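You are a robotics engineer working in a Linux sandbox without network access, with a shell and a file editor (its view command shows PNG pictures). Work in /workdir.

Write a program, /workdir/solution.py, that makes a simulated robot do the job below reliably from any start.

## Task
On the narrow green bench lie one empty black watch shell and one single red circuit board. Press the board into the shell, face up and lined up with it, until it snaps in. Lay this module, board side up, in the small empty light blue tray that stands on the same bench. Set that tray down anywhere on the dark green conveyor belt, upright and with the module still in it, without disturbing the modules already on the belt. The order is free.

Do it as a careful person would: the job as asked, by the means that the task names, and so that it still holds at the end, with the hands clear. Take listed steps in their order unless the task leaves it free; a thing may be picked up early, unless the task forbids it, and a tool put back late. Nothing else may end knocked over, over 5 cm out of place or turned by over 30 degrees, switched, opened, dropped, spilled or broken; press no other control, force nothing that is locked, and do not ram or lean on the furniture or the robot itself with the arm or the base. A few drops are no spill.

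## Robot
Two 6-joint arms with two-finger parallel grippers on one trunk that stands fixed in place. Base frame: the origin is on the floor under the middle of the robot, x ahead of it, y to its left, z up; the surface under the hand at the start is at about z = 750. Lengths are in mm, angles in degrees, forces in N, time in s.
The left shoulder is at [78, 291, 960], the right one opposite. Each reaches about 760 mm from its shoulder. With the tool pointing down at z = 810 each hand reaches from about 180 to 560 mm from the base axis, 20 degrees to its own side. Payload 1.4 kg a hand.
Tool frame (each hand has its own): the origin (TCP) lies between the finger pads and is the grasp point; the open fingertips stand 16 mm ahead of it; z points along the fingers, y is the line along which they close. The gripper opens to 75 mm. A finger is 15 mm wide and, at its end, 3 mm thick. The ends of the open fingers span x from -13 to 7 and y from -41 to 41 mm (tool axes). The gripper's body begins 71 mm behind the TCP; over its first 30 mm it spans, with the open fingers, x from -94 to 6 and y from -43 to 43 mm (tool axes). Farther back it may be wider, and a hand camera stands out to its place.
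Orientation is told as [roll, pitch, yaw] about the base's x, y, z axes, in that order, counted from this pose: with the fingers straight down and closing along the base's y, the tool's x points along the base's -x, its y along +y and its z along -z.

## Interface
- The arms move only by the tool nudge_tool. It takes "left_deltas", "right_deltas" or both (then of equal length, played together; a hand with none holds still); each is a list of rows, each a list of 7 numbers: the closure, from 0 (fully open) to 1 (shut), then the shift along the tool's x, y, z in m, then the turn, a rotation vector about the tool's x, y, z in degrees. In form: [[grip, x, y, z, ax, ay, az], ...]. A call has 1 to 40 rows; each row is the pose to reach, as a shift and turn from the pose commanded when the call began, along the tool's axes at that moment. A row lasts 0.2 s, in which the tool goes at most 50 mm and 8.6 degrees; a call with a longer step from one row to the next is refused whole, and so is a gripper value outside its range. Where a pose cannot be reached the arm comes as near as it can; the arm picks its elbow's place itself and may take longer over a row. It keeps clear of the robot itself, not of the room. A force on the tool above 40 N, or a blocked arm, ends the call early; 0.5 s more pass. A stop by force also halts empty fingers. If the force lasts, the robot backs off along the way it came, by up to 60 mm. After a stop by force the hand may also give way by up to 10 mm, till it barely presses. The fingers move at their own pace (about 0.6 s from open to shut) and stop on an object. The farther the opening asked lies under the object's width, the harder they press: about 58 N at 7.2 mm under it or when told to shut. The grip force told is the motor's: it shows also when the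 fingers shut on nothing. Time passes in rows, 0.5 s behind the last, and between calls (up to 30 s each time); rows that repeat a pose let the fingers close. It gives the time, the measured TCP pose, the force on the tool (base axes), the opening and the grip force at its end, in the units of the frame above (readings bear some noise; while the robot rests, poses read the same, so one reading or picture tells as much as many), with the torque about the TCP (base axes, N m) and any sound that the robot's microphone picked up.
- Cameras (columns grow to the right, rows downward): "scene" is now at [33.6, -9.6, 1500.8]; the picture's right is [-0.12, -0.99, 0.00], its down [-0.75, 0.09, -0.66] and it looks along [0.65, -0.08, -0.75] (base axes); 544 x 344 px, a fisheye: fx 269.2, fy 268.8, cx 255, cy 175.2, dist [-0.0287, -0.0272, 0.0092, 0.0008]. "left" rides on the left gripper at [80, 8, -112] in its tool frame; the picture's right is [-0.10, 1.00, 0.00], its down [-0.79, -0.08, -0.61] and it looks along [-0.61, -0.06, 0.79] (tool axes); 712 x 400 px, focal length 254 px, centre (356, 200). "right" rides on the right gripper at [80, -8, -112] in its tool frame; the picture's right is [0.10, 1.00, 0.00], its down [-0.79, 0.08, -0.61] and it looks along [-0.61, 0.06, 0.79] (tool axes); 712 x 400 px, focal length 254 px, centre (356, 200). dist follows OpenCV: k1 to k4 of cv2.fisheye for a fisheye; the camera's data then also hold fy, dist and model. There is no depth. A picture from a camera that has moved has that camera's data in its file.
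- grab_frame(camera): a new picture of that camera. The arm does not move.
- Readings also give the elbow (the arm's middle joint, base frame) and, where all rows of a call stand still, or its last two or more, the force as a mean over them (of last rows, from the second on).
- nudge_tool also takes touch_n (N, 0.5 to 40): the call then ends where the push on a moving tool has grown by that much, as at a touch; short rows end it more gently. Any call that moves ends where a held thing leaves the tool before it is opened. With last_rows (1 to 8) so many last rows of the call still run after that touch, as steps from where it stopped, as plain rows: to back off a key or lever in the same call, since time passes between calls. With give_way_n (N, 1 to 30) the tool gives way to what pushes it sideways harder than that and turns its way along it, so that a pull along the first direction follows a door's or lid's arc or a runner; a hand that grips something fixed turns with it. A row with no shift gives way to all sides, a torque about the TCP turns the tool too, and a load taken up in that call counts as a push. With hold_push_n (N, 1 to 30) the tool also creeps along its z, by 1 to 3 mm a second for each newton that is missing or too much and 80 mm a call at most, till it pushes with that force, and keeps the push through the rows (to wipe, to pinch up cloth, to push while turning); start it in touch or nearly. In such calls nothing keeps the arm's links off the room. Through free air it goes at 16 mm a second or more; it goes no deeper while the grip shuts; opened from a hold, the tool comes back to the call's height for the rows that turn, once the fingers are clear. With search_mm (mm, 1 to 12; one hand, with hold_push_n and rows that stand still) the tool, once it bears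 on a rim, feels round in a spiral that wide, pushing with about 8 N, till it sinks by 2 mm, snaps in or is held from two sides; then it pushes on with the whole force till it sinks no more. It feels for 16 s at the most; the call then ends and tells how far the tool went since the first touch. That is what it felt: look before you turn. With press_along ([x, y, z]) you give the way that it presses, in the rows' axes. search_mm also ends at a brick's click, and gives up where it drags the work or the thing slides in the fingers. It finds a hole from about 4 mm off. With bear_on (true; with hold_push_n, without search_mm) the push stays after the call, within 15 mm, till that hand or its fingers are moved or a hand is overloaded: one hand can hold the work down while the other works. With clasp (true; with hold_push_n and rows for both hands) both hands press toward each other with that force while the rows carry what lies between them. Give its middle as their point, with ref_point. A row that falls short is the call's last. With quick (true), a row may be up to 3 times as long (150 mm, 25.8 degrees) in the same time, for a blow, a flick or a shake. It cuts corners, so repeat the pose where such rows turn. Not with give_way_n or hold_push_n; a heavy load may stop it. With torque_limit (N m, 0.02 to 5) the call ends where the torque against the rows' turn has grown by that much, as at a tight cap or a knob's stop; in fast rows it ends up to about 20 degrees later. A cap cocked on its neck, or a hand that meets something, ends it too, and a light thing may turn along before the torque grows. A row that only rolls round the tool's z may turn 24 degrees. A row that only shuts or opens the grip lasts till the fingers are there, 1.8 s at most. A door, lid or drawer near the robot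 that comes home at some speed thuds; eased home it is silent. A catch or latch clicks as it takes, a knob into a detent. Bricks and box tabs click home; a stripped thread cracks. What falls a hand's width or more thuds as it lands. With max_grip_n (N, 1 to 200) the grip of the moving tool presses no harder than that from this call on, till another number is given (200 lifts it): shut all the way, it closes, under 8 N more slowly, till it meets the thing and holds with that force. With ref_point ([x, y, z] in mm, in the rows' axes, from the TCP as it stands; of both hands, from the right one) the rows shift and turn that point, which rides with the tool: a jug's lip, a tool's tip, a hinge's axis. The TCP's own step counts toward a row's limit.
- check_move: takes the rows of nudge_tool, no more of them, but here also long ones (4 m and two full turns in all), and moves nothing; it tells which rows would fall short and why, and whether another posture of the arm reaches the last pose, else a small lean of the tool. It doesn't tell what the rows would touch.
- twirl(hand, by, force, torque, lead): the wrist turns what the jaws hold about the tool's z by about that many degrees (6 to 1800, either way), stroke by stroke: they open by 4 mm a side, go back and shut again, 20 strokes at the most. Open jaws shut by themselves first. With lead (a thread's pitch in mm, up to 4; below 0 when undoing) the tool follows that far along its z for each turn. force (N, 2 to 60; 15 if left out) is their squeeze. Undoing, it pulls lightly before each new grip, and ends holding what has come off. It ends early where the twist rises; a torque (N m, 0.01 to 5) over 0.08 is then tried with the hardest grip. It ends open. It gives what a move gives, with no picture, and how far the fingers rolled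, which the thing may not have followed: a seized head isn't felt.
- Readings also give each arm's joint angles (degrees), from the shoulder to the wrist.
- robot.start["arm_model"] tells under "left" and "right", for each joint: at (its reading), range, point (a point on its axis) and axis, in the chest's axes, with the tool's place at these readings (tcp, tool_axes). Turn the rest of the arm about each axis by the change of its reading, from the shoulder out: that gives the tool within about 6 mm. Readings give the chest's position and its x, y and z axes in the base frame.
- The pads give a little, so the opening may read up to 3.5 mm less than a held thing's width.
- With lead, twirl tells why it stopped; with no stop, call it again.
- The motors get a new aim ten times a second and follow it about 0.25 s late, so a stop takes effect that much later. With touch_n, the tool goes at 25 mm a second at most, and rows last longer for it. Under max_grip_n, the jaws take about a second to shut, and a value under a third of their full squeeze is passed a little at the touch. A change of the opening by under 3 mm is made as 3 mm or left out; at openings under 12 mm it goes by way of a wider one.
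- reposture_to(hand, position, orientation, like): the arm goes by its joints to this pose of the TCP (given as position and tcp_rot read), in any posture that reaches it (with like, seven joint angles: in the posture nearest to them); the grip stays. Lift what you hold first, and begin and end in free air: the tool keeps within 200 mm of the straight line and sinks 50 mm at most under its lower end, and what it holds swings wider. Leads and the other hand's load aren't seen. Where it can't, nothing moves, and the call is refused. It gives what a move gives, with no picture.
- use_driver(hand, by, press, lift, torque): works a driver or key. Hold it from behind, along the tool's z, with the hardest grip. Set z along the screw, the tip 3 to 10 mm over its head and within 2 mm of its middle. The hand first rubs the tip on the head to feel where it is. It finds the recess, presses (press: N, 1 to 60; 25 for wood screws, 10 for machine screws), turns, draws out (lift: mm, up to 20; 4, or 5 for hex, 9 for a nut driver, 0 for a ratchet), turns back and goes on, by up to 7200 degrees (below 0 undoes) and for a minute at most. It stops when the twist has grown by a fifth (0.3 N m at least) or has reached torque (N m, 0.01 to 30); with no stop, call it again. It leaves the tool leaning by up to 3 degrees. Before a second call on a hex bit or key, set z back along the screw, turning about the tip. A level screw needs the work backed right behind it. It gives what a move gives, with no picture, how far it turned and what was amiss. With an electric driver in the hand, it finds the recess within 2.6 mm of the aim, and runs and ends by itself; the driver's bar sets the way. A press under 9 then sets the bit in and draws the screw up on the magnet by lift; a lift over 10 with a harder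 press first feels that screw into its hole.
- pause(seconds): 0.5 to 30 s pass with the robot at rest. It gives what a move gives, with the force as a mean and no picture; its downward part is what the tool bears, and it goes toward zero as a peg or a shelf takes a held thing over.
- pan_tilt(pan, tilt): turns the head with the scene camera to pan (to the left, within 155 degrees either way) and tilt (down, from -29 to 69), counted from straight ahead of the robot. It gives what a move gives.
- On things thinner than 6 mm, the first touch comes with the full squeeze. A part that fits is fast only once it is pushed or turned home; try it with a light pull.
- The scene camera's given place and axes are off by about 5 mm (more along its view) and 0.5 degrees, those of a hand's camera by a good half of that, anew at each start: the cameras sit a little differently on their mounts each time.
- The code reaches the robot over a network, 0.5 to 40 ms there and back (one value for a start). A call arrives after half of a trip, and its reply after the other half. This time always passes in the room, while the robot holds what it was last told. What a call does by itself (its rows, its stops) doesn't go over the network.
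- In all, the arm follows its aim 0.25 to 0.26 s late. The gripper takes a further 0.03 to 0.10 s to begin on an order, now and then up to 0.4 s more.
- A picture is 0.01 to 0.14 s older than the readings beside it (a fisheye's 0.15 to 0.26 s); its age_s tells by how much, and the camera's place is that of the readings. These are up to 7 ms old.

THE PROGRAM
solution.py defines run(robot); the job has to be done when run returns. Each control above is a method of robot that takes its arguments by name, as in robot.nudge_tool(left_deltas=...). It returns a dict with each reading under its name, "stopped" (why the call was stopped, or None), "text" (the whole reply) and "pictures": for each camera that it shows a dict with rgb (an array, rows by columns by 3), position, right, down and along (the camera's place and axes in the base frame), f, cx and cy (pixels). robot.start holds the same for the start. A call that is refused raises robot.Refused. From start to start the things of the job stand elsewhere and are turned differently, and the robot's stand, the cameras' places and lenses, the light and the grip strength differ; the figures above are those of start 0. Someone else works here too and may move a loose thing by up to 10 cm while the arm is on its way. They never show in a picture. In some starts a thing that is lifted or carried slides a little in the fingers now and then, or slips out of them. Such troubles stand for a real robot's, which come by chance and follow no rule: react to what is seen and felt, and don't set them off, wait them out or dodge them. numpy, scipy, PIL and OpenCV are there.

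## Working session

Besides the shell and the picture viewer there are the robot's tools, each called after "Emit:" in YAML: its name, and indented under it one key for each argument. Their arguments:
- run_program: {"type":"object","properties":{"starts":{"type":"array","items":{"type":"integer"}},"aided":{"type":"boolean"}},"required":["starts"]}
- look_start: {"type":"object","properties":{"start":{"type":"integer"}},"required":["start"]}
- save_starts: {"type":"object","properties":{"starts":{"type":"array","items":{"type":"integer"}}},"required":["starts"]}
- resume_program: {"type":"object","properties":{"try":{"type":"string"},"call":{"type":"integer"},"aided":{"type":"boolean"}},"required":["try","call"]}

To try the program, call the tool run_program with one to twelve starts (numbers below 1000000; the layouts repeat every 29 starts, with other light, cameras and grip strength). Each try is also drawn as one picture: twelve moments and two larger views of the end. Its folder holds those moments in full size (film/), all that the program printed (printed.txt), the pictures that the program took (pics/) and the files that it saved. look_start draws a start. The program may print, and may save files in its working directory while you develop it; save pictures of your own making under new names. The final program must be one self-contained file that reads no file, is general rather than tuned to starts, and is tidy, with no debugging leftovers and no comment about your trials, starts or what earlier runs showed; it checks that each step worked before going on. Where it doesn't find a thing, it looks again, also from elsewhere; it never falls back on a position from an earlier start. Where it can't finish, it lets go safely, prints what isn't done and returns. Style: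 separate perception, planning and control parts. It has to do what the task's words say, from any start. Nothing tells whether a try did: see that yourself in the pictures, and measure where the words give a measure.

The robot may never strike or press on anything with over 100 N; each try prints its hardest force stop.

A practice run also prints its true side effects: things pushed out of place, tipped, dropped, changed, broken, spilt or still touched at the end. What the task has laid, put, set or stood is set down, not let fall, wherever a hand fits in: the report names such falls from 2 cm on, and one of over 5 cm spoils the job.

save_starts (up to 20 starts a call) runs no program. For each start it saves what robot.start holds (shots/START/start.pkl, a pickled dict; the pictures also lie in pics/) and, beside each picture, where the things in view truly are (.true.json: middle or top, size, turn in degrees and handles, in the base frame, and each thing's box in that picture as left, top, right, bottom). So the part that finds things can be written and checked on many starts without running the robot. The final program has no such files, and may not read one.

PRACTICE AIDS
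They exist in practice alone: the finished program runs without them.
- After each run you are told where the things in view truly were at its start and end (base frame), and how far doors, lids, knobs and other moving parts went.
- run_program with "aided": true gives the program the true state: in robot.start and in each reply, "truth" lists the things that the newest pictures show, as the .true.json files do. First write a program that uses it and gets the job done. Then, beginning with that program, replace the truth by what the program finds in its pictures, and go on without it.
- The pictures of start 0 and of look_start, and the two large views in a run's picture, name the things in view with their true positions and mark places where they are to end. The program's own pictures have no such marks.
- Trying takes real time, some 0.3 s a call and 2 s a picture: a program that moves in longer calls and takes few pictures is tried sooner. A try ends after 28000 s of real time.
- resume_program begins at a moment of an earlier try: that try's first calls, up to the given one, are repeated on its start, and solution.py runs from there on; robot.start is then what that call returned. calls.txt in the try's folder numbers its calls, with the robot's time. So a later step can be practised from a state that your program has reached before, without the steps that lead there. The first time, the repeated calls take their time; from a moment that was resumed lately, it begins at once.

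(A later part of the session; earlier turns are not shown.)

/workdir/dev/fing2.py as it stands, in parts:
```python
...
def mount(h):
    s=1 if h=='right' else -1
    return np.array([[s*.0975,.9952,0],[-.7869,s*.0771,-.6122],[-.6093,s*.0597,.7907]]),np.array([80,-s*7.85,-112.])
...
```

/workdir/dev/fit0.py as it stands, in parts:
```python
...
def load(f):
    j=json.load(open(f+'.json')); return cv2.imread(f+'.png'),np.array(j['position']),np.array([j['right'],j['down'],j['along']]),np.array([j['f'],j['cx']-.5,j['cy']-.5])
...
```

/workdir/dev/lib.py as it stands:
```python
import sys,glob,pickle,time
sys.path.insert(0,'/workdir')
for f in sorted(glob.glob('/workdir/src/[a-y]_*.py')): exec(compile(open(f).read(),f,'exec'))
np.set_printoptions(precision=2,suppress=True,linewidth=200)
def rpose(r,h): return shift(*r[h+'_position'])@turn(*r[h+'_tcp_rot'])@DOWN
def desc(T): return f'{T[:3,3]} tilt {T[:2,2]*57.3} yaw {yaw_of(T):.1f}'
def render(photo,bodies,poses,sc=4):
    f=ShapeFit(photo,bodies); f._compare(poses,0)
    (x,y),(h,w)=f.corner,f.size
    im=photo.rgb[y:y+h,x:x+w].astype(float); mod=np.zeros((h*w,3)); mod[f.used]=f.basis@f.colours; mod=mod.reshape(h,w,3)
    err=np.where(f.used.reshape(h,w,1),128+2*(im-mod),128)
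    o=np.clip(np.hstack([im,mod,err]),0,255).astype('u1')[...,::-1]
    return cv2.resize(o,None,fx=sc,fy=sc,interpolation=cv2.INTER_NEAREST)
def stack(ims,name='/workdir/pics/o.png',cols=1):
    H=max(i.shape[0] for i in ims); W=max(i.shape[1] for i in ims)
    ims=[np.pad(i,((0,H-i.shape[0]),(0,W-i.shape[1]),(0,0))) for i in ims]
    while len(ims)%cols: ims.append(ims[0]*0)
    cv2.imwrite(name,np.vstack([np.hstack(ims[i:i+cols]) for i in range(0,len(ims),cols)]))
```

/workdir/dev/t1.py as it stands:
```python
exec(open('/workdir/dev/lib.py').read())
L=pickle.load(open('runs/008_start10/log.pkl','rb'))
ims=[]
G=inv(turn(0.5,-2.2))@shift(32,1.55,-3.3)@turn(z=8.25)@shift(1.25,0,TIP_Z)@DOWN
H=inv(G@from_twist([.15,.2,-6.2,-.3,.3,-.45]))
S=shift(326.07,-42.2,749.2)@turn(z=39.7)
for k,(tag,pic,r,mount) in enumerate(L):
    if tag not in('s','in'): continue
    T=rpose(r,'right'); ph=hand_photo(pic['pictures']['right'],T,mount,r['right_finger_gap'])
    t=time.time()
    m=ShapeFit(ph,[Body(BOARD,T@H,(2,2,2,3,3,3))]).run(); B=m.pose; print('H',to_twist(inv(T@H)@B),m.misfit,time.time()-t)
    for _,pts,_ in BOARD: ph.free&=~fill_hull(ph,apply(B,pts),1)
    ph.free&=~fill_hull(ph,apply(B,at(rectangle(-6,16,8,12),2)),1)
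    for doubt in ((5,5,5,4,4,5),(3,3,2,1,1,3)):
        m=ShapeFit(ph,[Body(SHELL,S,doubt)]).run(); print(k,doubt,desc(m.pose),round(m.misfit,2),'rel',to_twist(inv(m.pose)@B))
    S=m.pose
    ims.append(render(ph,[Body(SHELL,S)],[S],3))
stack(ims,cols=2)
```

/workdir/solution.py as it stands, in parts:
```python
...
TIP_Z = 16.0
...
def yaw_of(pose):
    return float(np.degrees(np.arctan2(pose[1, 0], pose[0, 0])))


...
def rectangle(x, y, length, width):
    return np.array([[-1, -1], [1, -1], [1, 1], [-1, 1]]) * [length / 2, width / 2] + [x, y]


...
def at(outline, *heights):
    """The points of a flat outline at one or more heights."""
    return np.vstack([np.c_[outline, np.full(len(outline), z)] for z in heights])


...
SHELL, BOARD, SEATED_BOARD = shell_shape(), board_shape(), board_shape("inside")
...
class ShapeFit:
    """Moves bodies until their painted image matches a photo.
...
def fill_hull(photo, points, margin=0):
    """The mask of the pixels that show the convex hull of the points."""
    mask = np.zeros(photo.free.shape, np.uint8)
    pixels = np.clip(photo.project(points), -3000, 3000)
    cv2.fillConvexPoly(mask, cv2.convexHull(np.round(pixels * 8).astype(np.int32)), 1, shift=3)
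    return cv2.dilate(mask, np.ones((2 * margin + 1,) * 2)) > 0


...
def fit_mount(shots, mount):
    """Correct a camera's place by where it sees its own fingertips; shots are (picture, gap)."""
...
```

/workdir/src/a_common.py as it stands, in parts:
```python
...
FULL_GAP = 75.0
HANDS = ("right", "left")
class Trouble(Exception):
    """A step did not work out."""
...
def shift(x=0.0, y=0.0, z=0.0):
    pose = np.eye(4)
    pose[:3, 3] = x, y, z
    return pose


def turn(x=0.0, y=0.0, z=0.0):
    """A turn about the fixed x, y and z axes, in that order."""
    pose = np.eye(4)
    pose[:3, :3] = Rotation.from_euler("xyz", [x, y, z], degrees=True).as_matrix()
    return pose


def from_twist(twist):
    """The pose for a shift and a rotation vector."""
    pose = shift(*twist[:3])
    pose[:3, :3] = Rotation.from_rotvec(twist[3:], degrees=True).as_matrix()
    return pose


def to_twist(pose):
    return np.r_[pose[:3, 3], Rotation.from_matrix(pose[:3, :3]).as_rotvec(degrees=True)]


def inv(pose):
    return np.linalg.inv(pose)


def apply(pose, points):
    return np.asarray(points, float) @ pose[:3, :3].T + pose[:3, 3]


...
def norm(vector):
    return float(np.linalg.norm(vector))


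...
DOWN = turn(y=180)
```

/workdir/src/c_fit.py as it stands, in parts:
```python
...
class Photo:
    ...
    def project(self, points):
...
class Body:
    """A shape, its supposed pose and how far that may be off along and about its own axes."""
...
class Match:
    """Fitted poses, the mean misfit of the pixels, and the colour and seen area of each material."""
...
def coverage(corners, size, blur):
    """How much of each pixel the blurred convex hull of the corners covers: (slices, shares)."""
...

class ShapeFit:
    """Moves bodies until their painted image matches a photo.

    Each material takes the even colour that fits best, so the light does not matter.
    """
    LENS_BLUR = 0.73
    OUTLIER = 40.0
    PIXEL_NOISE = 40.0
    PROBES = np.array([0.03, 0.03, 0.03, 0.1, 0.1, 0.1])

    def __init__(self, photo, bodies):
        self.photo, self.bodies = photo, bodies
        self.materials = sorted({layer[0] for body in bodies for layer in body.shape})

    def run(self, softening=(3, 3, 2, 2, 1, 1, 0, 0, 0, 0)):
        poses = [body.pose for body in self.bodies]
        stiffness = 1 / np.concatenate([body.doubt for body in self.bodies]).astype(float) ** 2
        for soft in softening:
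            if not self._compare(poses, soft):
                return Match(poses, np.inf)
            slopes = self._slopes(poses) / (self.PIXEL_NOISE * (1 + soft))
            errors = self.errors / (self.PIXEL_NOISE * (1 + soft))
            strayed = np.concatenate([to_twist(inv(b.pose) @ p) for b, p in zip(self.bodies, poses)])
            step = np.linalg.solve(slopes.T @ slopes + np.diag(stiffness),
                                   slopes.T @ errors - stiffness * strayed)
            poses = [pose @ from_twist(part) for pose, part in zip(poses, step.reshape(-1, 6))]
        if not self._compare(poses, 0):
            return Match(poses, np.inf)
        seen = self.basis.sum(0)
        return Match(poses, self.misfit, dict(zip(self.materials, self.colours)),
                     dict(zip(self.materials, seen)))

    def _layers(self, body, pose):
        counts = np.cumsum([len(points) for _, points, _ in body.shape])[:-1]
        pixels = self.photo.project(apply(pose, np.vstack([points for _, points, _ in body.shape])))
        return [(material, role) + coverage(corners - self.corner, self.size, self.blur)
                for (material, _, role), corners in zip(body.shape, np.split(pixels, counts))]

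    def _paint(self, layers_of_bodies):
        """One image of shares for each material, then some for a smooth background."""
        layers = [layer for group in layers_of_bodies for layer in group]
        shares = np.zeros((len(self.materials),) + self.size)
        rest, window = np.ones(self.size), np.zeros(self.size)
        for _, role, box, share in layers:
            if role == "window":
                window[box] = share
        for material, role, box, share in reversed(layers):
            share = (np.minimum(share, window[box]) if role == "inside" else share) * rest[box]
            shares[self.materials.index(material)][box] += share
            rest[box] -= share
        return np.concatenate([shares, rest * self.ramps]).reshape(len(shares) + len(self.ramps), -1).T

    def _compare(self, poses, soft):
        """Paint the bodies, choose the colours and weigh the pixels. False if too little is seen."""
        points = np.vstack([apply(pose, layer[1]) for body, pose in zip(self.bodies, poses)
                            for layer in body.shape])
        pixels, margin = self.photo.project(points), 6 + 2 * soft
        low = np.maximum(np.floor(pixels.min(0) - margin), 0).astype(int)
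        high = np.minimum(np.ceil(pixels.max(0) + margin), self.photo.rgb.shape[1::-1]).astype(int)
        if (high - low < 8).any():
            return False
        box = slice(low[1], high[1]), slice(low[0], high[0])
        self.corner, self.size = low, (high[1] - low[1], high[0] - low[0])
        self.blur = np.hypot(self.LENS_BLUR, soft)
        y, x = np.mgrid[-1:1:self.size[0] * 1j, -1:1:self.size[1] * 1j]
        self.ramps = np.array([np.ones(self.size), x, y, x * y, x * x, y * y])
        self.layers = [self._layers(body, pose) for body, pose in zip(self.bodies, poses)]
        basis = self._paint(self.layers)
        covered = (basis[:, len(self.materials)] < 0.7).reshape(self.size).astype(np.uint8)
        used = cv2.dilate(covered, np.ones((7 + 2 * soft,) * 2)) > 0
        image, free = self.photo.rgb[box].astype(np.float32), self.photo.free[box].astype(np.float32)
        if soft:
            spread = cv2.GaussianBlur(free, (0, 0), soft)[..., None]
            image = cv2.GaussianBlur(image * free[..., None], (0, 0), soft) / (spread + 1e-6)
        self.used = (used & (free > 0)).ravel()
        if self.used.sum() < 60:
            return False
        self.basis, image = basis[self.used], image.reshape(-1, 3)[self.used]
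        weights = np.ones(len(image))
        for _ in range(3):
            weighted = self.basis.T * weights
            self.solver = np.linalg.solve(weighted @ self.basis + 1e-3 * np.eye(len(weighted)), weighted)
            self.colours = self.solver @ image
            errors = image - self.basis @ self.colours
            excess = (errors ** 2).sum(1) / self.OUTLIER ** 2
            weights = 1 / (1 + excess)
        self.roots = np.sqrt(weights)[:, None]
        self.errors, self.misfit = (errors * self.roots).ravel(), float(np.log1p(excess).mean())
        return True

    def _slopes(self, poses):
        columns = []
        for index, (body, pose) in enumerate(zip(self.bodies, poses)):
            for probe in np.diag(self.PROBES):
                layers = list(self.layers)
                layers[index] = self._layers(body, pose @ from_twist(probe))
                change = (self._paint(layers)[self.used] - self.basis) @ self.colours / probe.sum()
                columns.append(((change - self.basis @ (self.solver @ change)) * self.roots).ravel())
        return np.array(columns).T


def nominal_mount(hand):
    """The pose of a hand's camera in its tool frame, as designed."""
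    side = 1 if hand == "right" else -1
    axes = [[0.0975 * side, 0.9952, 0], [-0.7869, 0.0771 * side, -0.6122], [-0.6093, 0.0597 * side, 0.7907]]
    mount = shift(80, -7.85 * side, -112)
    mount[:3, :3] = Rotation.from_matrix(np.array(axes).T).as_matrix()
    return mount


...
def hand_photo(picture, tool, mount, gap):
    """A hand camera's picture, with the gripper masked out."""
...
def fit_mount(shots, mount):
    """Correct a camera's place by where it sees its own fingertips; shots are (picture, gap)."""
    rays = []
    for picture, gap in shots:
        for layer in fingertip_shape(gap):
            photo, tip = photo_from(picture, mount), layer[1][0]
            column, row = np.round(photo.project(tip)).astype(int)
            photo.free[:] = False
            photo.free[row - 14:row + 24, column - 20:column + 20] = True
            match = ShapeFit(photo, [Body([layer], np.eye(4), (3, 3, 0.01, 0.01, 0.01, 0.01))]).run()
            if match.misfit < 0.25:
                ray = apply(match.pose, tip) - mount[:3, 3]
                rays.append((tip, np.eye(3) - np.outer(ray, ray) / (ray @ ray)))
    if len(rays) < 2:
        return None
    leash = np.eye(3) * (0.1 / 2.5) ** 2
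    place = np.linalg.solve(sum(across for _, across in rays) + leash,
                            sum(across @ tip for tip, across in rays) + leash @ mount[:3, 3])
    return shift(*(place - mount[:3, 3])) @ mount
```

View /workdir/pics/o.png

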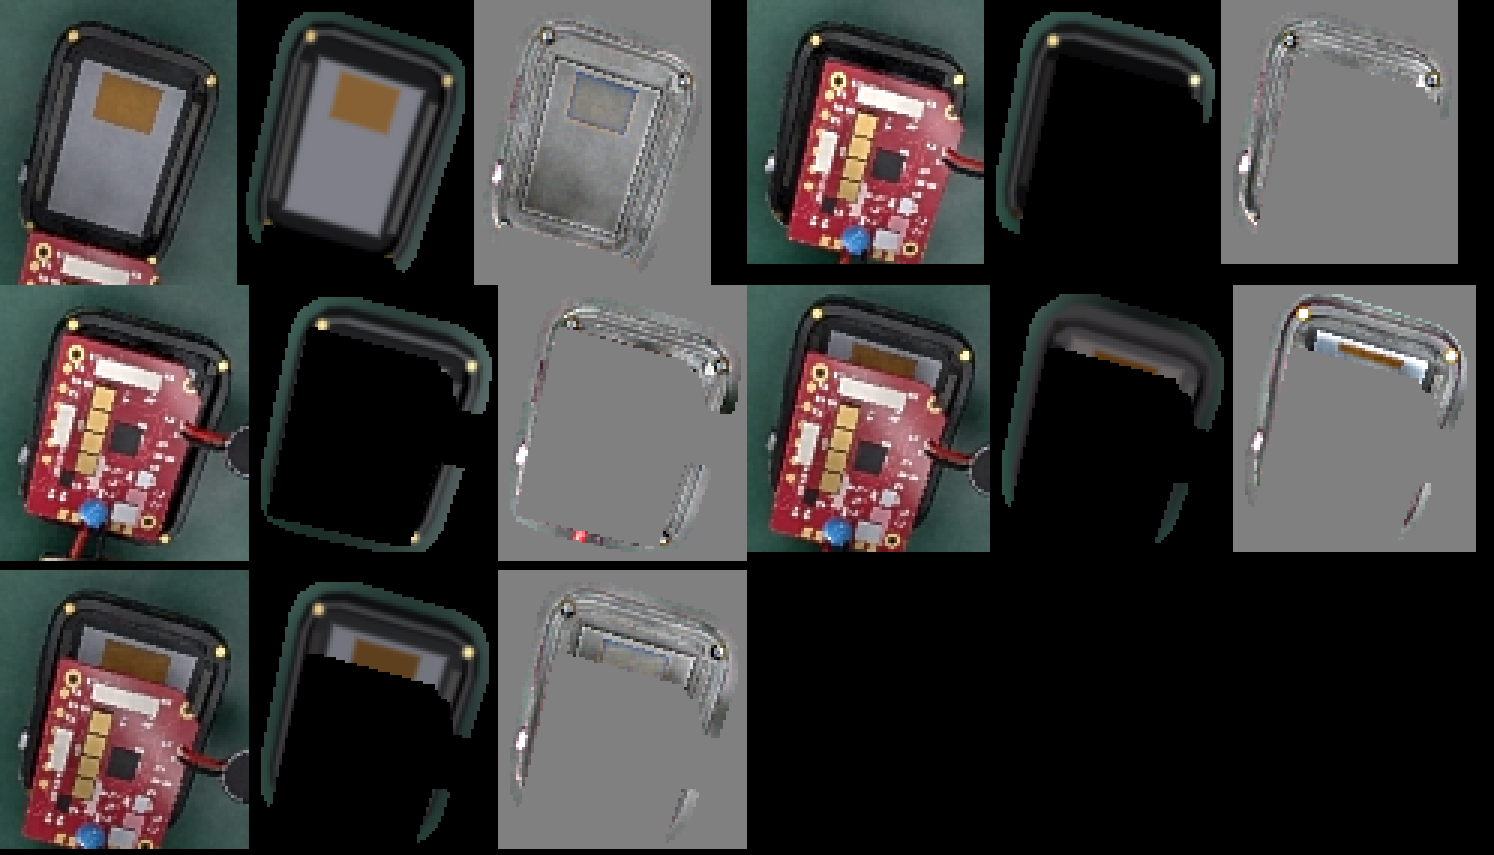

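```bash
cd /workdir; git init -q . 2>/dev/null; rm -f dev/views.pkl; cp src/f_arm.py dev/old_chain.py; rm src/f_arm.py
cat > src/f_chain.py <<'E'


# --------------------------------------------------------------------------------------
# Planning: kinematics
# --------------------------------------------------------------------------------------

class Chain:
    """Closed-form kinematics of one arm.

    The joints are: the turn of the arm's plane, the shoulder, the elbow, the wrist's pitch,
    its sway out of the plane and the tool's roll. A pitch is counted forward from straight up.
    """

    def __init__(self, model, chest):
        foot, shoulder, _, elbow, wrist, sway, _ = np.array(model["point"]) + chest
        tool = shift(*(np.array(model["tcp"]) + chest))
        tool[:3, :3] = np.array(model["tool_axes"]).T
        axis = np.array(model["axis"][5])
        hub = sway + axis * ((wrist - sway) @ axis)
        self.foot = np.r_[foot[:2], shoulder[2]]
        self.offset = norm((shoulder - foot)[:2])
        self.upper, self.fore, self.neck = norm(elbow - shoulder), norm(wrist - elbow), norm(hub - wrist)
        self.hub = apply(inv(tool), hub)
        bend = np.degrees(np.arccos((elbow - shoulder) @ (wrist - elbow) / self.upper / self.fore))
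        crank = model["at"][3] - bend
        self.limits = np.array([(-90, 90), model["range"][1], np.array(model["range"][3]) - crank,
                                np.array(model["range"][4]) + crank, (-88, 88), model["range"][6]])

    def forward(self, joints):
        base, shoulder, elbow, wrist, sway, roll = joints
        return (shift(*self.foot) @ turn(z=base) @ shift(self.offset) @ turn(y=shoulder)
                @ shift(z=self.upper) @ turn(y=elbow) @ shift(z=self.fore) @ turn(y=wrist)
                @ shift(z=self.neck) @ turn(x=-sway) @ turn(z=roll) @ shift(*-self.hub))

    def solve(self, poses):
        """The joint angles for one or many tool poses. Too far a pose gives a straight elbow."""
        x, z = poses[..., :3, 0], poses[..., :3, 2]
        hub = poses[..., :3, :3] @ self.hub + poses[..., :3, 3] - self.foot
        base = np.arctan2(hub[..., 1], hub[..., 0])
        out = np.stack([np.cos(base), np.sin(base), 0 * base], -1)
        pitch = np.arctan2((z * out).sum(-1), z[..., 2]) % (2 * np.pi)
        sway = np.arcsin(np.clip(np.cross(out, z)[..., 2], -1, 1))
        pivot = out * np.cos(pitch)[..., None] - np.multiply.outer(np.sin(pitch), [0, 0, 1])
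        roll = np.arctan2((np.cross(pivot, x) * z).sum(-1), (pivot * x).sum(-1))
        ahead = (hub * out).sum(-1) - self.offset - self.neck * np.sin(pitch)
        above = hub[..., 2] - self.neck * np.cos(pitch)
        cosine = (ahead ** 2 + above ** 2 - self.upper ** 2 - self.fore ** 2) / (2 * self.upper * self.fore)
        elbow = np.arccos(np.clip(cosine, -1, 1))
        shoulder = np.arctan2(ahead, above) - np.arctan2(self.fore * np.sin(elbow),
                                                         self.upper + self.fore * np.cos(elbow))
        return np.degrees(np.stack([base, shoulder, elbow, pitch - shoulder - elbow, sway, roll], -1))

    def links(self, joints):
        """The places of shoulder, elbow, wrist and hub, and the axis of the sway."""
        angles = np.radians(joints)
        base, pitches = angles[..., :1], np.cumsum(angles[..., 1:4], -1)
        out = np.concatenate([np.cos(base), np.sin(base), 0 * base], -1)

        def heading(pitch):
            return out * np.sin(pitch)[..., None] + np.multiply.outer(np.cos(pitch), [0, 0, 1])

        places = [self.foot + self.offset * out]
        for index, length in enumerate((self.upper, self.fore, self.neck)):
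            places.append(places[-1] + length * heading(pitches[..., index]))
        return places + [heading(pitches[..., 2] - np.pi / 2)]

    def slack(self, joints):
        """How many degrees the joint that is nearest to a limit has left."""
        return np.minimum(joints - self.limits[:, 0], self.limits[:, 1] - joints).min(-1)
E
cat > dev/t2.py <<'E'
exec(open('/workdir/dev/lib.py').read())
for s in (0,5,10,17):
    st=pickle.load(open(f'shots/{s}/start.pkl','rb'))
    for h in HANDS:
        c=Chain(st['arm_model'][h],np.array(st['chest position'])); T=rpose(st,h); q=c.solve(T)
        print(h,q,st[h+'_joint angles'],np.abs(c.forward(q)-T).max(),c.links(q)[1],st[h+'_elbow'])
print(c.foot,c.offset,c.upper,c.fore,c.neck,c.hub,c.limits)
q=np.array([20,30,60,40,25,70.]); print(c.solve(c.forward(q)))
print(set(str(pickle.load(open(f'shots/{s}/start.pkl','rb'))['chest axes']) for s in range(32)),set(str(pickle.load(open(f'shots/{s}/start.pkl','rb'))['chest position']) for s in range(32)))
E
python3 dev/t2.py
```

```text
right [30.71 14.99 69.62 95.27  0.4  30.51] [30.6, 15.0, 0.0, 83.3, 81.5, 89.6, 30.4] 5.684341886080802e-14 [ 136.03 -254.91 1215.04] [136.0, -255.2, 1215.0]
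left [-28.08  11.01  84.58  84.4   -0.22 -28.18] [28.1, 11.0, 0.0, 98.3, 70.7, 89.7, 28.2] 2.842170943040401e-14 [ 122.2   266.87 1219.12] [121.9, 267.1, 1218.9]
right [29.76 13.51 81.4  84.84  0.43 29.76] [29.8, 13.5, 0.0, 95.2, 71.1, 89.6, 29.7] 5.684341886080802e-14 [ 131.03 -259.45 1216.77] [131.0, -259.1, 1217.0]
left [-33.39  19.56  73.43  86.51  -0.39 -33.29] [33.4, 19.5, 0.0, 87.2, 72.8, 89.6, 33.3] 1.1368683772161603e-13 [ 150.6   240.34 1208.86] [150.0, 240.2, 1209.0]
right [20.05 19.2  74.13 86.72  0.44 20.05] [20.0, 19.1, 0.0, 88.0, 72.9, 89.6, 20.1] 5.684341886080802e-14 [ 160.36 -263.38 1209.1 ] [160.0, -263.0, 1208.9]
left [-32.34  18.03  75.84  86.87  -0.34 -32.14] [32.4, 18.0, 0.0, 89.6, 73.1, 89.7, 32.2] 3.410605131648481e-13 [ 145.94  245.59 1210.86] [146.2, 246.1, 1210.9]
right [32.88 18.87 69.64 91.44  0.44 32.68] [32.9, 18.9, 0.0, 83.3, 77.7, 89.6, 32.8] 1.1368683772161603e-13 [ 148.54 -242.77 1210.02] [149.0, -242.9, 1210.0]
left [-31.46  16.4   77.91  85.84  -0.33 -31.16] [31.5, 16.3, 0.0, 91.7, 72.1, 89.6, 31.2] 5.684341886080802e-14 [ 140.63  250.67 1213.42] [140.0, 251.0, 1213.1]
[ 60.  300.  960.2] 19.981241202688086 263.9661720751354 252.24174912175025 74.02905802474294 [ -44.04    0.05 -166.28] [[ -90.     90.  ]
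 [ -88.    118.  ]
 [ -11.78  161.22]
 [ -74.22  101.78]
 [ -88.     88.  ]
 [-118.    118.  ]]
[20. 30. 60. 40. 25. 70.]
{'[[1.0, 0.0, 0.0], [0.0, 1.0, 0.0], [0.0, 0.0, 1.0]]', '[[1.0, 0.0004, 0.0], [-0.0004, 1.0, 0.0], [0.0, 0.0, 1.0]]'} {'[-0.0, 0.0, 959.9]', '[0.0, 0.0, 959.9]', '[-0.0, 0.0, 960.2]', '[-0.1, 0.0, 960.0]', '[0.1, 0.1, 959.9]', '[0.0, 0.1, 959.9]', '[0.3, -0.0, 959.9]', '[0.0, -0.0, 959.8]', '[0.2, -0.1, 960.0]', '[0.1, 0.1, 960.1]', '[0.1, -0.0, 960.3]', '[0.1, -0.0, 960.1]', '[0.1, -0.1, 959.8]', '[0.0, 0.0, 960.0]', '[-0.1, 0.2, 960.0]', '[0.0, -0.1, 960.0]', '[0.0, -0.2, 960.0]', '[0.1, -0.0, 960.0]', '[0.1, -0.0, 959.9]', '[-0.0, 0.0, 960.1]', '[-0.1, -0.0, 959.9]', '[0.0, -0.0, 960.0]', '[-0.0, 0.1, 960.0]', '[-0.0, -0.1, 960.0]', '[-0.1, 0.2, 960.1]', '[0.0, 0.1, 960.1]'}
```

```bash
cd /workdir; cat > src/k_arm.py <<'E'


# --------------------------------------------------------------------------------------
# Control: one arm
# --------------------------------------------------------------------------------------

class Arm:
    """Moves one arm. Its joints trail their command by friction, so the command leads by as much."""
    MOST_ROWS = 20

    def __init__(self, robot, hand):
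        self.robot, self.hand, self.reading = robot, hand, robot.start
        self.chain = Chain(robot.start["arm_model"][hand], np.array(robot.start["chest position"]))
        self.mount = nominal_mount(hand)
        self.lag = np.array([0.2, 0.55, 0.3, 0.3, 0.28, 0.2])
        self.closure = 1 - min(self.gap, FULL_GAP) / FULL_GAP
        self.command, self.in_step = self.pose, False

    @property
    def pose(self):
        return shift(*self._read("position")) @ turn(*self._read("tcp_rot")) @ DOWN

    @property
    def gap(self):
        return self._read("finger_gap")

    @property
    def force(self):
        return np.array(self._read("force"))

    def _read(self, name):
        return self.reading[f"{self.hand}_{name}"]

    def picture(self):
        return self.robot.grab_frame(camera=self.hand)["pictures"][self.hand]

    def photo(self):
        return hand_photo(self.picture(), self.pose, self.mount, self.gap)

    def get_in_step(self):
        """Give an absolute command, so that it is known exactly. Only in free air."""
        if not self.in_step:
            self.command = self.pose
            self.reading = self.robot.reposture_to(hand=self.hand, position=self._read("position"),
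                                                   orientation=self._read("tcp_rot"))
            self.in_step = True

    def send(self, commands, **options):
        """Play commanded poses, one to a row."""
        for first in range(0, len(commands), self.MOST_ROWS):
            batch = commands[first:first + self.MOST_ROWS]
            twists = [to_twist(inv(self.command) @ pose) * ([0.001] * 3 + [1] * 3) for pose in batch]
            rows = [[float(self.closure)] + twist.tolist() for twist in twists]
            self.reading = self.robot.nudge_tool(**{f"{self.hand}_deltas": rows}, **options)
            self.command = batch[-1]
            if self.reading["stopped"] or "out of reach" in self.reading["text"]:
                self.command, self.in_step = self.pose, False
                raise Trouble(self.reading["stopped"] or f"the {self.hand} arm fell short")

    def follow(self, poses):
        """Pass through poses, leading each joint in the way that it has to go."""
        joints = start = self.chain.solve(self.pose)
        lead, commands = self.chain.solve(self.command) - joints, []
        for wanted in self.chain.solve(np.array(poses)):
            way, share = np.sign(wanted - joints), np.clip(np.abs(wanted - joints) / 0.12, 0, 1)
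            lead += share * (way * np.clip(way * lead, self.lag, 2.5 * self.lag) - lead)
            commands.append(self.chain.forward(wanted + lead))
            joints = wanted
        self.send(commands)
        return joints - start

    def move(self, goal, step=35.0):
        """Go along a straight line, by so many mm in a row."""
        self.follow(self.chain.line(self.pose, goal, step))

    def settle(self, goal, tolerance=0.7, tries=4):
        """Go to a pose and correct what is left."""
        for _ in range(tries):
            self.move(goal, 12.0)
            error = to_twist(inv(goal) @ self.pose)
            if norm(error[:3]) < tolerance and norm(error[3:]) < 1.0:
                break

    def grip(self, gap, force=200):
        self.closure = float(np.clip(1 - gap / FULL_GAP, 0, 1))
        self.send([self.command], max_grip_n=force)
E
cat >> src/f_chain.py <<'E'

    def line(self, start, goal, step):
        """Poses along a straight line, turned by way of the joints, so that none passes a limit."""
        first, last = self.solve(start), self.solve(goal)
        change = last - first
        sweep = abs(change[0] - change[5]) + abs(change[1:4].sum()) + abs(change[4])
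        count = int(np.ceil(max(norm(goal[:3, 3] - start[:3, 3]) / step, sweep / min(6.0, step), 1)))
        poses = []
        for share in np.arange(1, count) / count:
            poses.append(self.forward(first + share * change))
            poses[-1][:3, 3] = start[:3, 3] + share * (goal[:3, 3] - start[:3, 3])
        return poses + [goal]
E
python3 - <<'E'
import re
s=open('/workdir/src/c_fit.py').read()
s=s.replace('''    def run(self, softening=(3, 3, 2, 2, 1, 1, 0, 0, 0, 0)):
        poses = [body.pose for body in self.bodies]
''','''    def search(self, reach):
        """Slide the bodies across the picture, by up to so many pixels, to where they fit best."""
        poses = [body.pose for body in self.bodies]
        if not self._compare(poses, 0):
            return self
        rows, columns = np.nonzero(self.used.reshape(self.size))
        offsets = np.mgrid[-reach:reach + 1:2, -reach:reach + 1:2].reshape(2, -1).T
        height, width = self.photo.free.shape
        rows = np.clip(rows + self.corner[1] + offsets[:, 1:], 0, height - 1)
        columns = np.clip(columns + self.corner[0] + offsets[:, :1], 0, width - 1)
        scores = []
        for image, free in zip(self.photo.rgb[rows, columns].astype(float), self.photo.free[rows, columns]):
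            basis, image = self.basis[free], image[free]
            colours = np.linalg.solve(basis.T @ basis + 1e-3 * np.eye(basis.shape[1]), basis.T @ image)
            scores.append(((image - basis @ colours) ** 2).sum() / (image.var(0).sum() * len(image) + 1)
                          if len(image) > 60 else 1.0)
        depth = apply(inv(self.photo.pose), poses[0][:3, 3])[2]
        slide = shift(*self.photo.pose[:3, :2] @ (offsets[np.argmin(scores)] * depth / self.photo.focal))
        self.bodies = [Body(body.shape, slide @ body.pose, body.doubt) for body in self.bodies]
        return self

    def run(self, softening=(1, 1, 0, 0, 0, 0)):
        poses = [body.pose for body in self.bodies]
''')
s=s.replace("0.01, 0.01, 0.01, 0.01))]).run()","0.01, 0.01, 0.01, 0.01))]).run((3, 3, 2, 2, 1, 1, 0, 0))")
open('/workdir/src/c_fit.py','w').write(s)
E
sed -i 's/m=ShapeFit(ph,\[Body(SHELL,S,doubt)\]).run()/t=time.time(); m=ShapeFit(ph,[Body(SHELL,S,doubt)]).search(10).run(); print(time.time()-t)/' dev/t1.py; python3 dev/t1.py
```

```text
H [-0.02 -0.04  0.09 -0.21 -0.09 -0.01] 0.6335385656316649 0.1646251678466797
0.19398212432861328
10 (5, 5, 5, 4, 4, 5) [326.05 -42.16 748.89] tilt [ 1.64 -0.07] yaw 39.7 0.21 rel [26.2  -0.43 45.53 -1.32 -1.56  0.42]
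0.18203234672546387
10 (3, 3, 2, 1, 1, 3) [326.06 -42.17 748.9 ] tilt [ 1.46 -0.05] yaw 39.7 0.21 rel [26.29 -0.52 45.46 -1.19 -1.43  0.42]
H [-0.01 -0.04  0.08 -0.13 -0.13 -0.06] 0.7238739110897454 0.13159823417663574
0.11097216606140137
11 (5, 5, 5, 4, 4, 5) [320.88 -39.97 726.59] tilt [5.43 0.7 ] yaw 34.7 0.35 rel [ 0.93 -3.94 45.31 -1.41 -3.64  4.97]
0.11129188537597656
11 (3, 3, 2, 1, 1, 3) [320.79 -41.74 739.53] tilt [1.35 0.32] yaw 35.2 0.35 rel [ 5.08 -4.28 32.07  0.76 -0.16  4.42]
H [-0.07 -0.1   0.45 -0.61  0.52  0.04] 0.7525482722534058 0.13703680038452148
0.11810636520385742
12 (5, 5, 5, 4, 4, 5) [316.2  -38.08 726.45] tilt [-12.38  -1.39] yaw 33.8 0.37 rel [ 14.47 -15.22  32.59   5.64  14.08   6.52]
0.12232184410095215
12 (3, 3, 2, 1, 1, 3) [315.62 -39.14 731.19] tilt [0.63 0.2 ] yaw 34.3 0.37 rel [  8.22 -11.32  31.5   -0.82   2.58   5.19]
H [ 0.01 -0.03  0.46  0.04  0.92 -0.07] 0.7799309330296811 0.13093781471252441
0.12914395332336426
13 (5, 5, 5, 4, 4, 5) [315.73 -41.35 721.68] tilt [ 0.26 -4.02] yaw 31.7 0.46 rel [11.28 -4.69 47.07 -8.05  3.33  6.39]
0.12195467948913574
13 (3, 3, 2, 1, 1, 3) [315.57 -42.   725.07] tilt [ 0.7  -0.06] yaw 32.3 0.46 rel [ 9.7  -6.9  43.8  -5.06  0.72  5.87]
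H [ 0.01 -0.05  0.46 -0.12  0.93 -0.09] 0.7118214217041381 0.15593552589416504
0.12528300285339355
14 (5, 5, 5, 4, 4, 5) [325.93 -40.55 725.1 ] tilt [-9.63  1.5 ] yaw 37.8 0.41 rel [ 7.02 -7.87 40.93  2.51  7.68  1.2 ]
0.1177067756652832
14 (3, 3, 2, 1, 1, 3) [325.41 -40.48 724.4 ] tilt [-4.35 -0.26] yaw 37.6 0.44 rel [ 5.13 -4.93 42.42 -2.15  4.56  0.84]
```

```bash
cd /workdir; python3 - <<'E'
s=open('/workdir/src/c_fit.py').read()
a=s.index('class ShapeFit:'); b=s.index('def nominal_mount')
new='''class ShapeFit:
    """Moves bodies until their painted image matches a photo.

    Each material takes the even colour that fits best, so the light does not matter.
    """
    LENS_BLUR = 0.73
    OUTLIER = 40.0
    PIXEL_NOISE = 40.0
    PROBES = np.array([0.03, 0.03, 0.03, 0.1, 0.1, 0.1])
    WIDE, NARROW = (4, 4, 3, 2, 2, 1, 1, 0, 0, 0), (2, 1, 1, 0, 0, 0)

    def __init__(self, photo, bodies):
        self.photo, self.bodies = photo, bodies
        self.materials = sorted({layer[0] for body in bodies for layer in body.shape})

    def run(self, softening=WIDE):
        """One Gauss-Newton step for each softening, the blur in pixels that widens its reach."""
        poses = [body.pose for body in self.bodies]
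        stiffness = 1 / np.concatenate([body.doubt for body in self.bodies]).astype(float) ** 2
        for soft in softening:
            if not self._compare(poses, soft):
                return Match(poses, np.inf)
            slopes = self._slopes(poses) / (self.PIXEL_NOISE * (1 + soft))
            errors = self.errors / (self.PIXEL_NOISE * (1 + soft))
            strayed = np.concatenate([to_twist(inv(b.pose) @ p) for b, p in zip(self.bodies, poses)])
            step = np.linalg.solve(slopes.T @ slopes + np.diag(stiffness),
                                   slopes.T @ errors - stiffness * strayed)
            poses = [pose @ from_twist(part) for pose, part in zip(poses, step.reshape(-1, 6))]
        if not self._compare(poses, 0):
            return Match(poses, np.inf)
        return Match(poses, self.misfit, dict(zip(self.materials, self.colours)),
                     dict(zip(self.materials, self.basis.sum(0))))

    def _layers(self, body, pose):
        counts = np.cumsum([len(points) for _, points, _ in body.shape])[:-1]
        pixels = self.photo.project(apply(pose, np.vstack([points for _, points, _ in body.shape])))
        return [(material, role) + coverage(corners - self.corner, self.size, self.LENS_BLUR)
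                for (material, _, role), corners in zip(body.shape, np.split(pixels, counts))]

    def _paint(self, layers_of_bodies):
        """One image of shares for each material, then some for a smooth background."""
        layers = [layer for group in layers_of_bodies for layer in group]
        shares = np.zeros((len(self.materials),) + self.size)
        rest, window = np.ones(self.size), np.zeros(self.size)
        for _, role, box, share in layers:
            if role == "window":
                window[box] = share
        for material, role, box, share in reversed(layers):
            share = (np.minimum(share, window[box]) if role == "inside" else share) * rest[box]
            shares[self.materials.index(material)][box] += share
            rest[box] -= share
        return np.moveaxis(np.concatenate([shares, rest * self.ramps]), 0, -1)

    def _sample(self, image):
        """The pixels in use, softened among themselves."""
        if not self.soft:
            return image[self.used]
        masked = np.dstack([image * self.used[..., None], self.used]).astype(np.float32)
        masked = cv2.GaussianBlur(masked, (0, 0), self.soft)[self.used].astype(float)
        return masked[:, :-1] / masked[:, -1:]

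    def _compare(self, poses, soft):
        """Paint the bodies, choose the colours and weigh the pixels. False if too little is seen."""
        points = np.vstack([apply(pose, layer[1]) for body, pose in zip(self.bodies, poses)
                            for layer in body.shape])
        pixels, margin = self.photo.project(points), 4 + 2 * soft
        low = np.maximum(np.floor(pixels.min(0) - margin), 0).astype(int)
        high = np.minimum(np.ceil(pixels.max(0) + margin), self.photo.rgb.shape[1::-1]).astype(int)
        if (high - low < 8).any():
            return False
        box = slice(low[1], high[1]), slice(low[0], high[0])
        self.corner, self.size, self.soft = low, (high[1] - low[1], high[0] - low[0]), soft
        y, x = np.mgrid[-1:1:self.size[0] * 1j, -1:1:self.size[1] * 1j]
        self.ramps = np.array([np.ones(self.size), x, y, x * y, x * x, y * y])
        self.layers = [self._layers(body, pose) for body, pose in zip(self.bodies, poses)]
        self.painted = self._paint(self.layers)
        covered = (self.painted[..., len(self.materials)] < 0.7).astype(np.uint8)
        self.used = (cv2.dilate(covered, np.ones((2 * margin - 1,) * 2)) > 0) & self.photo.free[box]
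        if self.used.sum() < 60:
            return False
        self.basis, image = self._sample(self.painted), self._sample(self.photo.rgb[box].astype(float))
        weights = np.ones(len(image))
        for _ in range(3):
            weighted = self.basis.T * weights
            self.solver = np.linalg.solve(weighted @ self.basis + 1e-2 * np.eye(len(weighted)), weighted)
            self.colours = self.solver @ image
            errors = image - self.basis @ self.colours
            excess = (errors ** 2).sum(1) / self.OUTLIER ** 2
            weights = 1 / (1 + excess)
        self.roots = np.sqrt(weights)[:, None]
        self.errors, self.misfit = (errors * self.roots).ravel(), float(np.log1p(excess).mean())
        return True

    def _slopes(self, poses):
        columns, colours = [], np.clip(self.colours, -60, 300)
        for index, (body, pose) in enumerate(zip(self.bodies, poses)):
            for probe in np.diag(self.PROBES):
                layers = list(self.layers)
                layers[index] = self._layers(body, pose @ from_twist(probe))
                change = self._sample((self._paint(layers) - self.painted) @ colours / probe.sum())
                columns.append(((change - self.basis @ (self.solver @ change)) * self.roots).ravel())
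        return np.array(columns).T


'''
s=s[:a]+new+s[b:]
s=s.replace(".run((3, 3, 2, 2, 1, 1, 0, 0))",".run()")
open('/workdir/src/c_fit.py','w').write(s)
E
sed -i 's/.search(10)//' dev/t1.py; sed -i 's/mod=np.zeros((h\*w,3)); mod\[f.used\]=f.basis@f.colours; mod=mod.reshape(h,w,3)/mod=np.zeros((h,w,3)); mod[f.used]=f.basis@f.colours/' dev/lib.py; python3 dev/t1.py
```

```text
H [-0.02 -0.04  0.09 -0.22 -0.09 -0.  ] 0.6335396428747846 0.29350900650024414
0.21301054954528809
10 (5, 5, 5, 4, 4, 5) [326.04 -42.16 748.86] tilt [ 1.69 -0.09] yaw 39.7 0.21 rel [26.18 -0.4  45.57 -1.37 -1.59  0.42]
0.21193480491638184
10 (3, 3, 2, 1, 1, 3) [326.06 -42.17 748.89] tilt [ 1.46 -0.06] yaw 39.7 0.21 rel [26.3  -0.52 45.48 -1.2  -1.43  0.42]
H [-0.01 -0.04  0.07 -0.16 -0.14 -0.06] 0.7239026299187341 0.2679898738861084
0.1568593978881836
11 (5, 5, 5, 4, 4, 5) [328.37 -43.39 748.27] tilt [3.92 1.17] yaw 39.5 0.26 rel [-0.88  1.74 23.11 -0.26 -2.72  0.16]
0.16397643089294434
11 (3, 3, 2, 1, 1, 3) [328.49 -43.4  749.05] tilt [2.59 0.84] yaw 39.5 0.26 rel [-0.44  1.58 22.36  0.33 -1.48  0.16]
H [-0.06 -0.1   0.42 -0.69  0.48  0.04] 0.7524646887021924 0.3014645576477051
0.17617392539978027
12 (5, 5, 5, 4, 4, 5) [327.17 -42.88 749.8 ] tilt [1.97 1.33] yaw 39.6 0.31 rel [ 0.45 -1.85 12.77 -0.76  0.82 -0.13]
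0.18987655639648438
12 (3, 3, 2, 1, 1, 3) [327.15 -42.85 749.69] tilt [2.16 1.16] yaw 39.7 0.31 rel [ 0.43 -1.84 12.89 -1.01  0.78 -0.15]
H [ 0.02 -0.03  0.42  0.02  0.89 -0.08] 0.779746168319121 0.3607821464538574
0.20366120338439941
13 (5, 5, 5, 4, 4, 5) [324.77 -44.01 742.02] tilt [11.52  5.43] yaw 39.1 0.5 rel [ -2.5    0.41  26.77  -7.46 -11.01  -1.18]
0.20262384414672852
13 (3, 3, 2, 1, 1, 3) [325.48 -44.67 749.24] tilt [3.92 2.27] yaw 38.3 0.47 rel [ 1.67  0.21 19.63 -5.18 -3.02 -0.31]
H [ 0.02 -0.04  0.45 -0.11  0.93 -0.08] 0.7117814298665881 0.2757439613342285
0.16670942306518555
14 (5, 5, 5, 4, 4, 5) [324.63 -45.05 749.31] tilt [ 1.3  -0.61] yaw 39.0 0.26 rel [ 5.66  0.31 17.96 -5.89  0.39 -0.77]
0.17226648330688477
14 (3, 3, 2, 1, 1, 3) [324.54 -45.13 749.24] tilt [1.98 0.14] yaw 39.0 0.26 rel [ 5.47  0.27 18.13 -5.73 -0.6  -0.82]
```

```bash
cd /workdir; cat > dev/xlib.py <<'E'
import pickle
np.set_printoptions(precision=2,suppress=True,linewidth=200)
BN='wet-glued red circuit board'; SN='wet-glued watch module'; TN='small light blue tray'
LOG=[]
def dump(): pickle.dump(LOG,open('log.pkl','wb'))
def thing(r,name):
    for t in r['truth']:
        if t['name']==name and 'centre' in t: return t
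class Spy:
    def __init__(s,robot): s.robot=robot; s.start=s.last=robot.start; s.seen={}; s.note(s.start); s.n=0; s.tag=''
    def note(s,r):
        for t in r.get('truth',[]):
            if 'centre' in t: s.seen[t['name']]=t
    def __getattr__(s,name):
        def f(**kw):
            r=getattr(s.robot,name)(**kw); s.n+=1
            if name=='grab_frame':
                s.note(r); LOG.append((s.tag,s.n,dict(r),{k:v for k,v in s.last.items() if k!='pictures'}))
            else:
                if name!='check_move': s.last=r
                extra=[l for l in r['text'].split('\n') if not l.startswith(('t:','left_','right_','chest','head','stops so','right joints allow','left joints allow'))]
                if extra: print('   !!',s.n,name,extra)
            return r
        return f
    def tr(s): return [(n[-6:],t['centre'],t['yaw'],t['tilt']) for n in (BN,SN) for t in [s.seen.get(n)] if t]
    def board(s):
        t=s.seen[BN]; return shift(*t['centre'][:2],753.3)@turn(z=t['yaw'])@shift(-13.2,-7.3)@turn(0.5,-2.2)
    def shell(s):
        t=s.seen[SN]; return shift(*t['centre'][:2],750)@turn(z=t['yaw'])
def recentre(photo,pose,kind):
    r,g,b=[photo.rgb[...,i].astype(float) for i in range(3)]
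    anchor=apply(pose,[0,0,0] if kind=='b' else [-8.8,0,2.8]); uv=photo.project(anchor)
    m=((r>1.5*g)&(r>70)&(r>b)&(b>0.6*g)) if kind=='b' else ((r>1.15*g)&(g>1.3*b)&(r>70))
    m=cv2.morphologyEx(m.astype('u1'),cv2.MORPH_CLOSE,np.ones((7,7) if kind=='b' else (1,1)))
    n,lab,st,ce=cv2.connectedComponentsWithStats(m)
    c=[i for i in range(1,n) if np.hypot(*(ce[i]-uv))<45]
    i=max(c,key=lambda i:st[i,4]); ys,xs=np.nonzero(lab==i)
    M=cv2.moments(cv2.convexHull(np.c_[xs,ys])); m=np.array([M['m10'],M['m01']])/M['m00']
    d=photo.pose[:3,:3]@np.r_[(m-photo.centre)/photo.focal,1]; c=photo.pose[:3,3]
    return shift(*(c+d*(anchor[2]-c[2])/d[2]-anchor))@pose
def desc(T): return f'{T[:3,3]} tilt {T[:2,2]*57.3} yaw {yaw_of(T):.1f}'
def calib(A):
    shots=[(A.picture(),A.gap)]
    for g in (50,28): A.grip(g); shots.append((A.picture(),A.gap))
    m=fit_mount(shots,A.mount); print('mount',m[:3,3]-A.mount[:3,3]); A.mount=m
def run(robot):
    try: job(Spy(robot))
    finally: dump()
E
cat > dev/e3.py <<'E'
REST=turn(0.5,-2.2)
def masked(ph,B):
    for _,pts,_ in BOARD: ph.free&=~fill_hull(ph,apply(B,pts),1)
    ph.free&=~fill_hull(ph,apply(B,at(rectangle(-6,16,8,12),2)),1)
    ph.free&=~fill_hull(ph,apply(B,at(rectangle(19,1,10,10),1)),1)
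    return ph
def job(robot):
    A=Arm(robot,'right'); L=Arm(robot,'left'); L.get_in_step(); L.move(shift(180,480,950)@turn(z=30)@DOWN); A.get_in_step()
    B=robot.board()
    G=inv(REST)@shift(32,1.55,-3.3)@turn(z=8.25)@shift(1.25,0,TIP_Z)@DOWN
    def grasp(B,h): return B@inv(REST)@shift(z=h)@REST@G
    A.move(shift(340,B[1,3],850)@DOWN); A.move(grasp(B,40)); calib(A)
    robot.tag='b'; ph=A.photo(); B=recentre(ph,robot.board(),'b')
    for h in (14,6,2,0,-2,-4,1):
        m=ShapeFit(ph,[Body(BOARD,B,(5,5,5,2,2,5))]).run(); B=m.pose; print('board',desc(B),round(m.misfit,2),'tool err',to_twist(inv(G)@inv(B)@A.pose),A.force,robot.tr())
        A.move(grasp(B,h),6); print('  h',h,'err',to_twist(inv(grasp(B,h))@A.pose)); ph=A.photo()
    A.grip(0,20)
    robot.tag='grip'; ph=A.photo(); m=ShapeFit(ph,[Body(BOARD,B)]).run(); B=m.pose; print('board',desc(B),m.misfit,'tool err',to_twist(inv(G)@inv(B)@A.pose),A.gap,robot.tr())
    H=inv(A.pose)@B
    A.move(shift(z=20)@A.pose,8)
    robot.tag='lift'; ph=A.photo(); m=ShapeFit(ph,[Body(BOARD,A.pose@H,(2,2,2,2,2,2))]).run(); B=m.pose; print('board',desc(B),m.misfit,'tool err',to_twist(inv(G)@inv(B)@A.pose),robot.tr())
    H=inv(A.pose)@B
    S=robot.shell(); A.move(S@shift(38,0,25)@inv(H))
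    robot.tag='s'; ph=A.photo(); S=robot.shell(); A.move(S@shift(38,0,25)@inv(H)); ph=A.photo(); S=recentre(ph,S,'s')
    doubt=(8,8,8,3,3,8)
    for h in (19,16,15,14,13,11,9,7,5,3,0):
        B=ShapeFit(ph,[Body(BOARD,A.pose@H,(1,1,1,1,1,1))]).run(ShapeFit.NARROW).pose; H=inv(A.pose)@B
        if h>=9: m=ShapeFit(masked(ph,B),[Body(SHELL,S,doubt)]).run()
        else: m=ShapeFit(masked(ph,B),[Body(SHELL,S,doubt)]).run(ShapeFit.NARROW)
        S=m.pose; doubt=(2,2,1,.3,.3,1)
        print('shell',desc(S),round(m.misfit,2),'rel',to_twist(inv(S)@B),'H',to_twist(inv(G)@inv(H)),A.force,robot.tr())
        goal=S@shift(0,0,h)@inv(H); A.move(goal,8); print('  h',h,'err',to_twist(inv(goal)@A.pose)); ph=A.photo()
    def both(tag):
        nonlocal S,B
        robot.tag=tag; ph=A.photo(); m=ShapeFit(ph,[Body(SHELL,S,(2,2,1,.3,.3,1)),Body(BOARD,B,(2,2,3,3,3,3))]).run(); S,B=m.poses; print(tag,'rel',to_twist(inv(S)@B),round(m.misfit,2),robot.tr())
    B=A.pose@H; both('in')
    A.grip(28); both('rel')
    A.move(shift(z=22)@A.pose,8); both('up'); A.grip(0,200)
    P=lambda h:S@shift(1.25,0,h+TIP_Z)@DOWN
    A.move(P(22)); both('pre'); A.settle(P(14)); both('pre')
    A.move(P(7),3); print('tip',to_twist(inv(P(0))@A.pose),A.force); c0=A.command
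    for d in range(3,25,3):
        A.send([shift(z=-d)@c0]); robot.tag='push'; A.picture(); print('tip',d,to_twist(inv(P(0))@A.pose),A.force,robot.tr())
        if A.force[2]>28: break
    A.send([shift(z=-d/2)@c0,c0]); A.move(shift(z=22)@A.pose,8); A.grip(75); both('post')
    A.move(S@shift(25,0,45)@DOWN); both('post')
E
cat src/[a-y]_*.py dev/xlib.py dev/e3.py > solution.py
```

```text
(no output)
```

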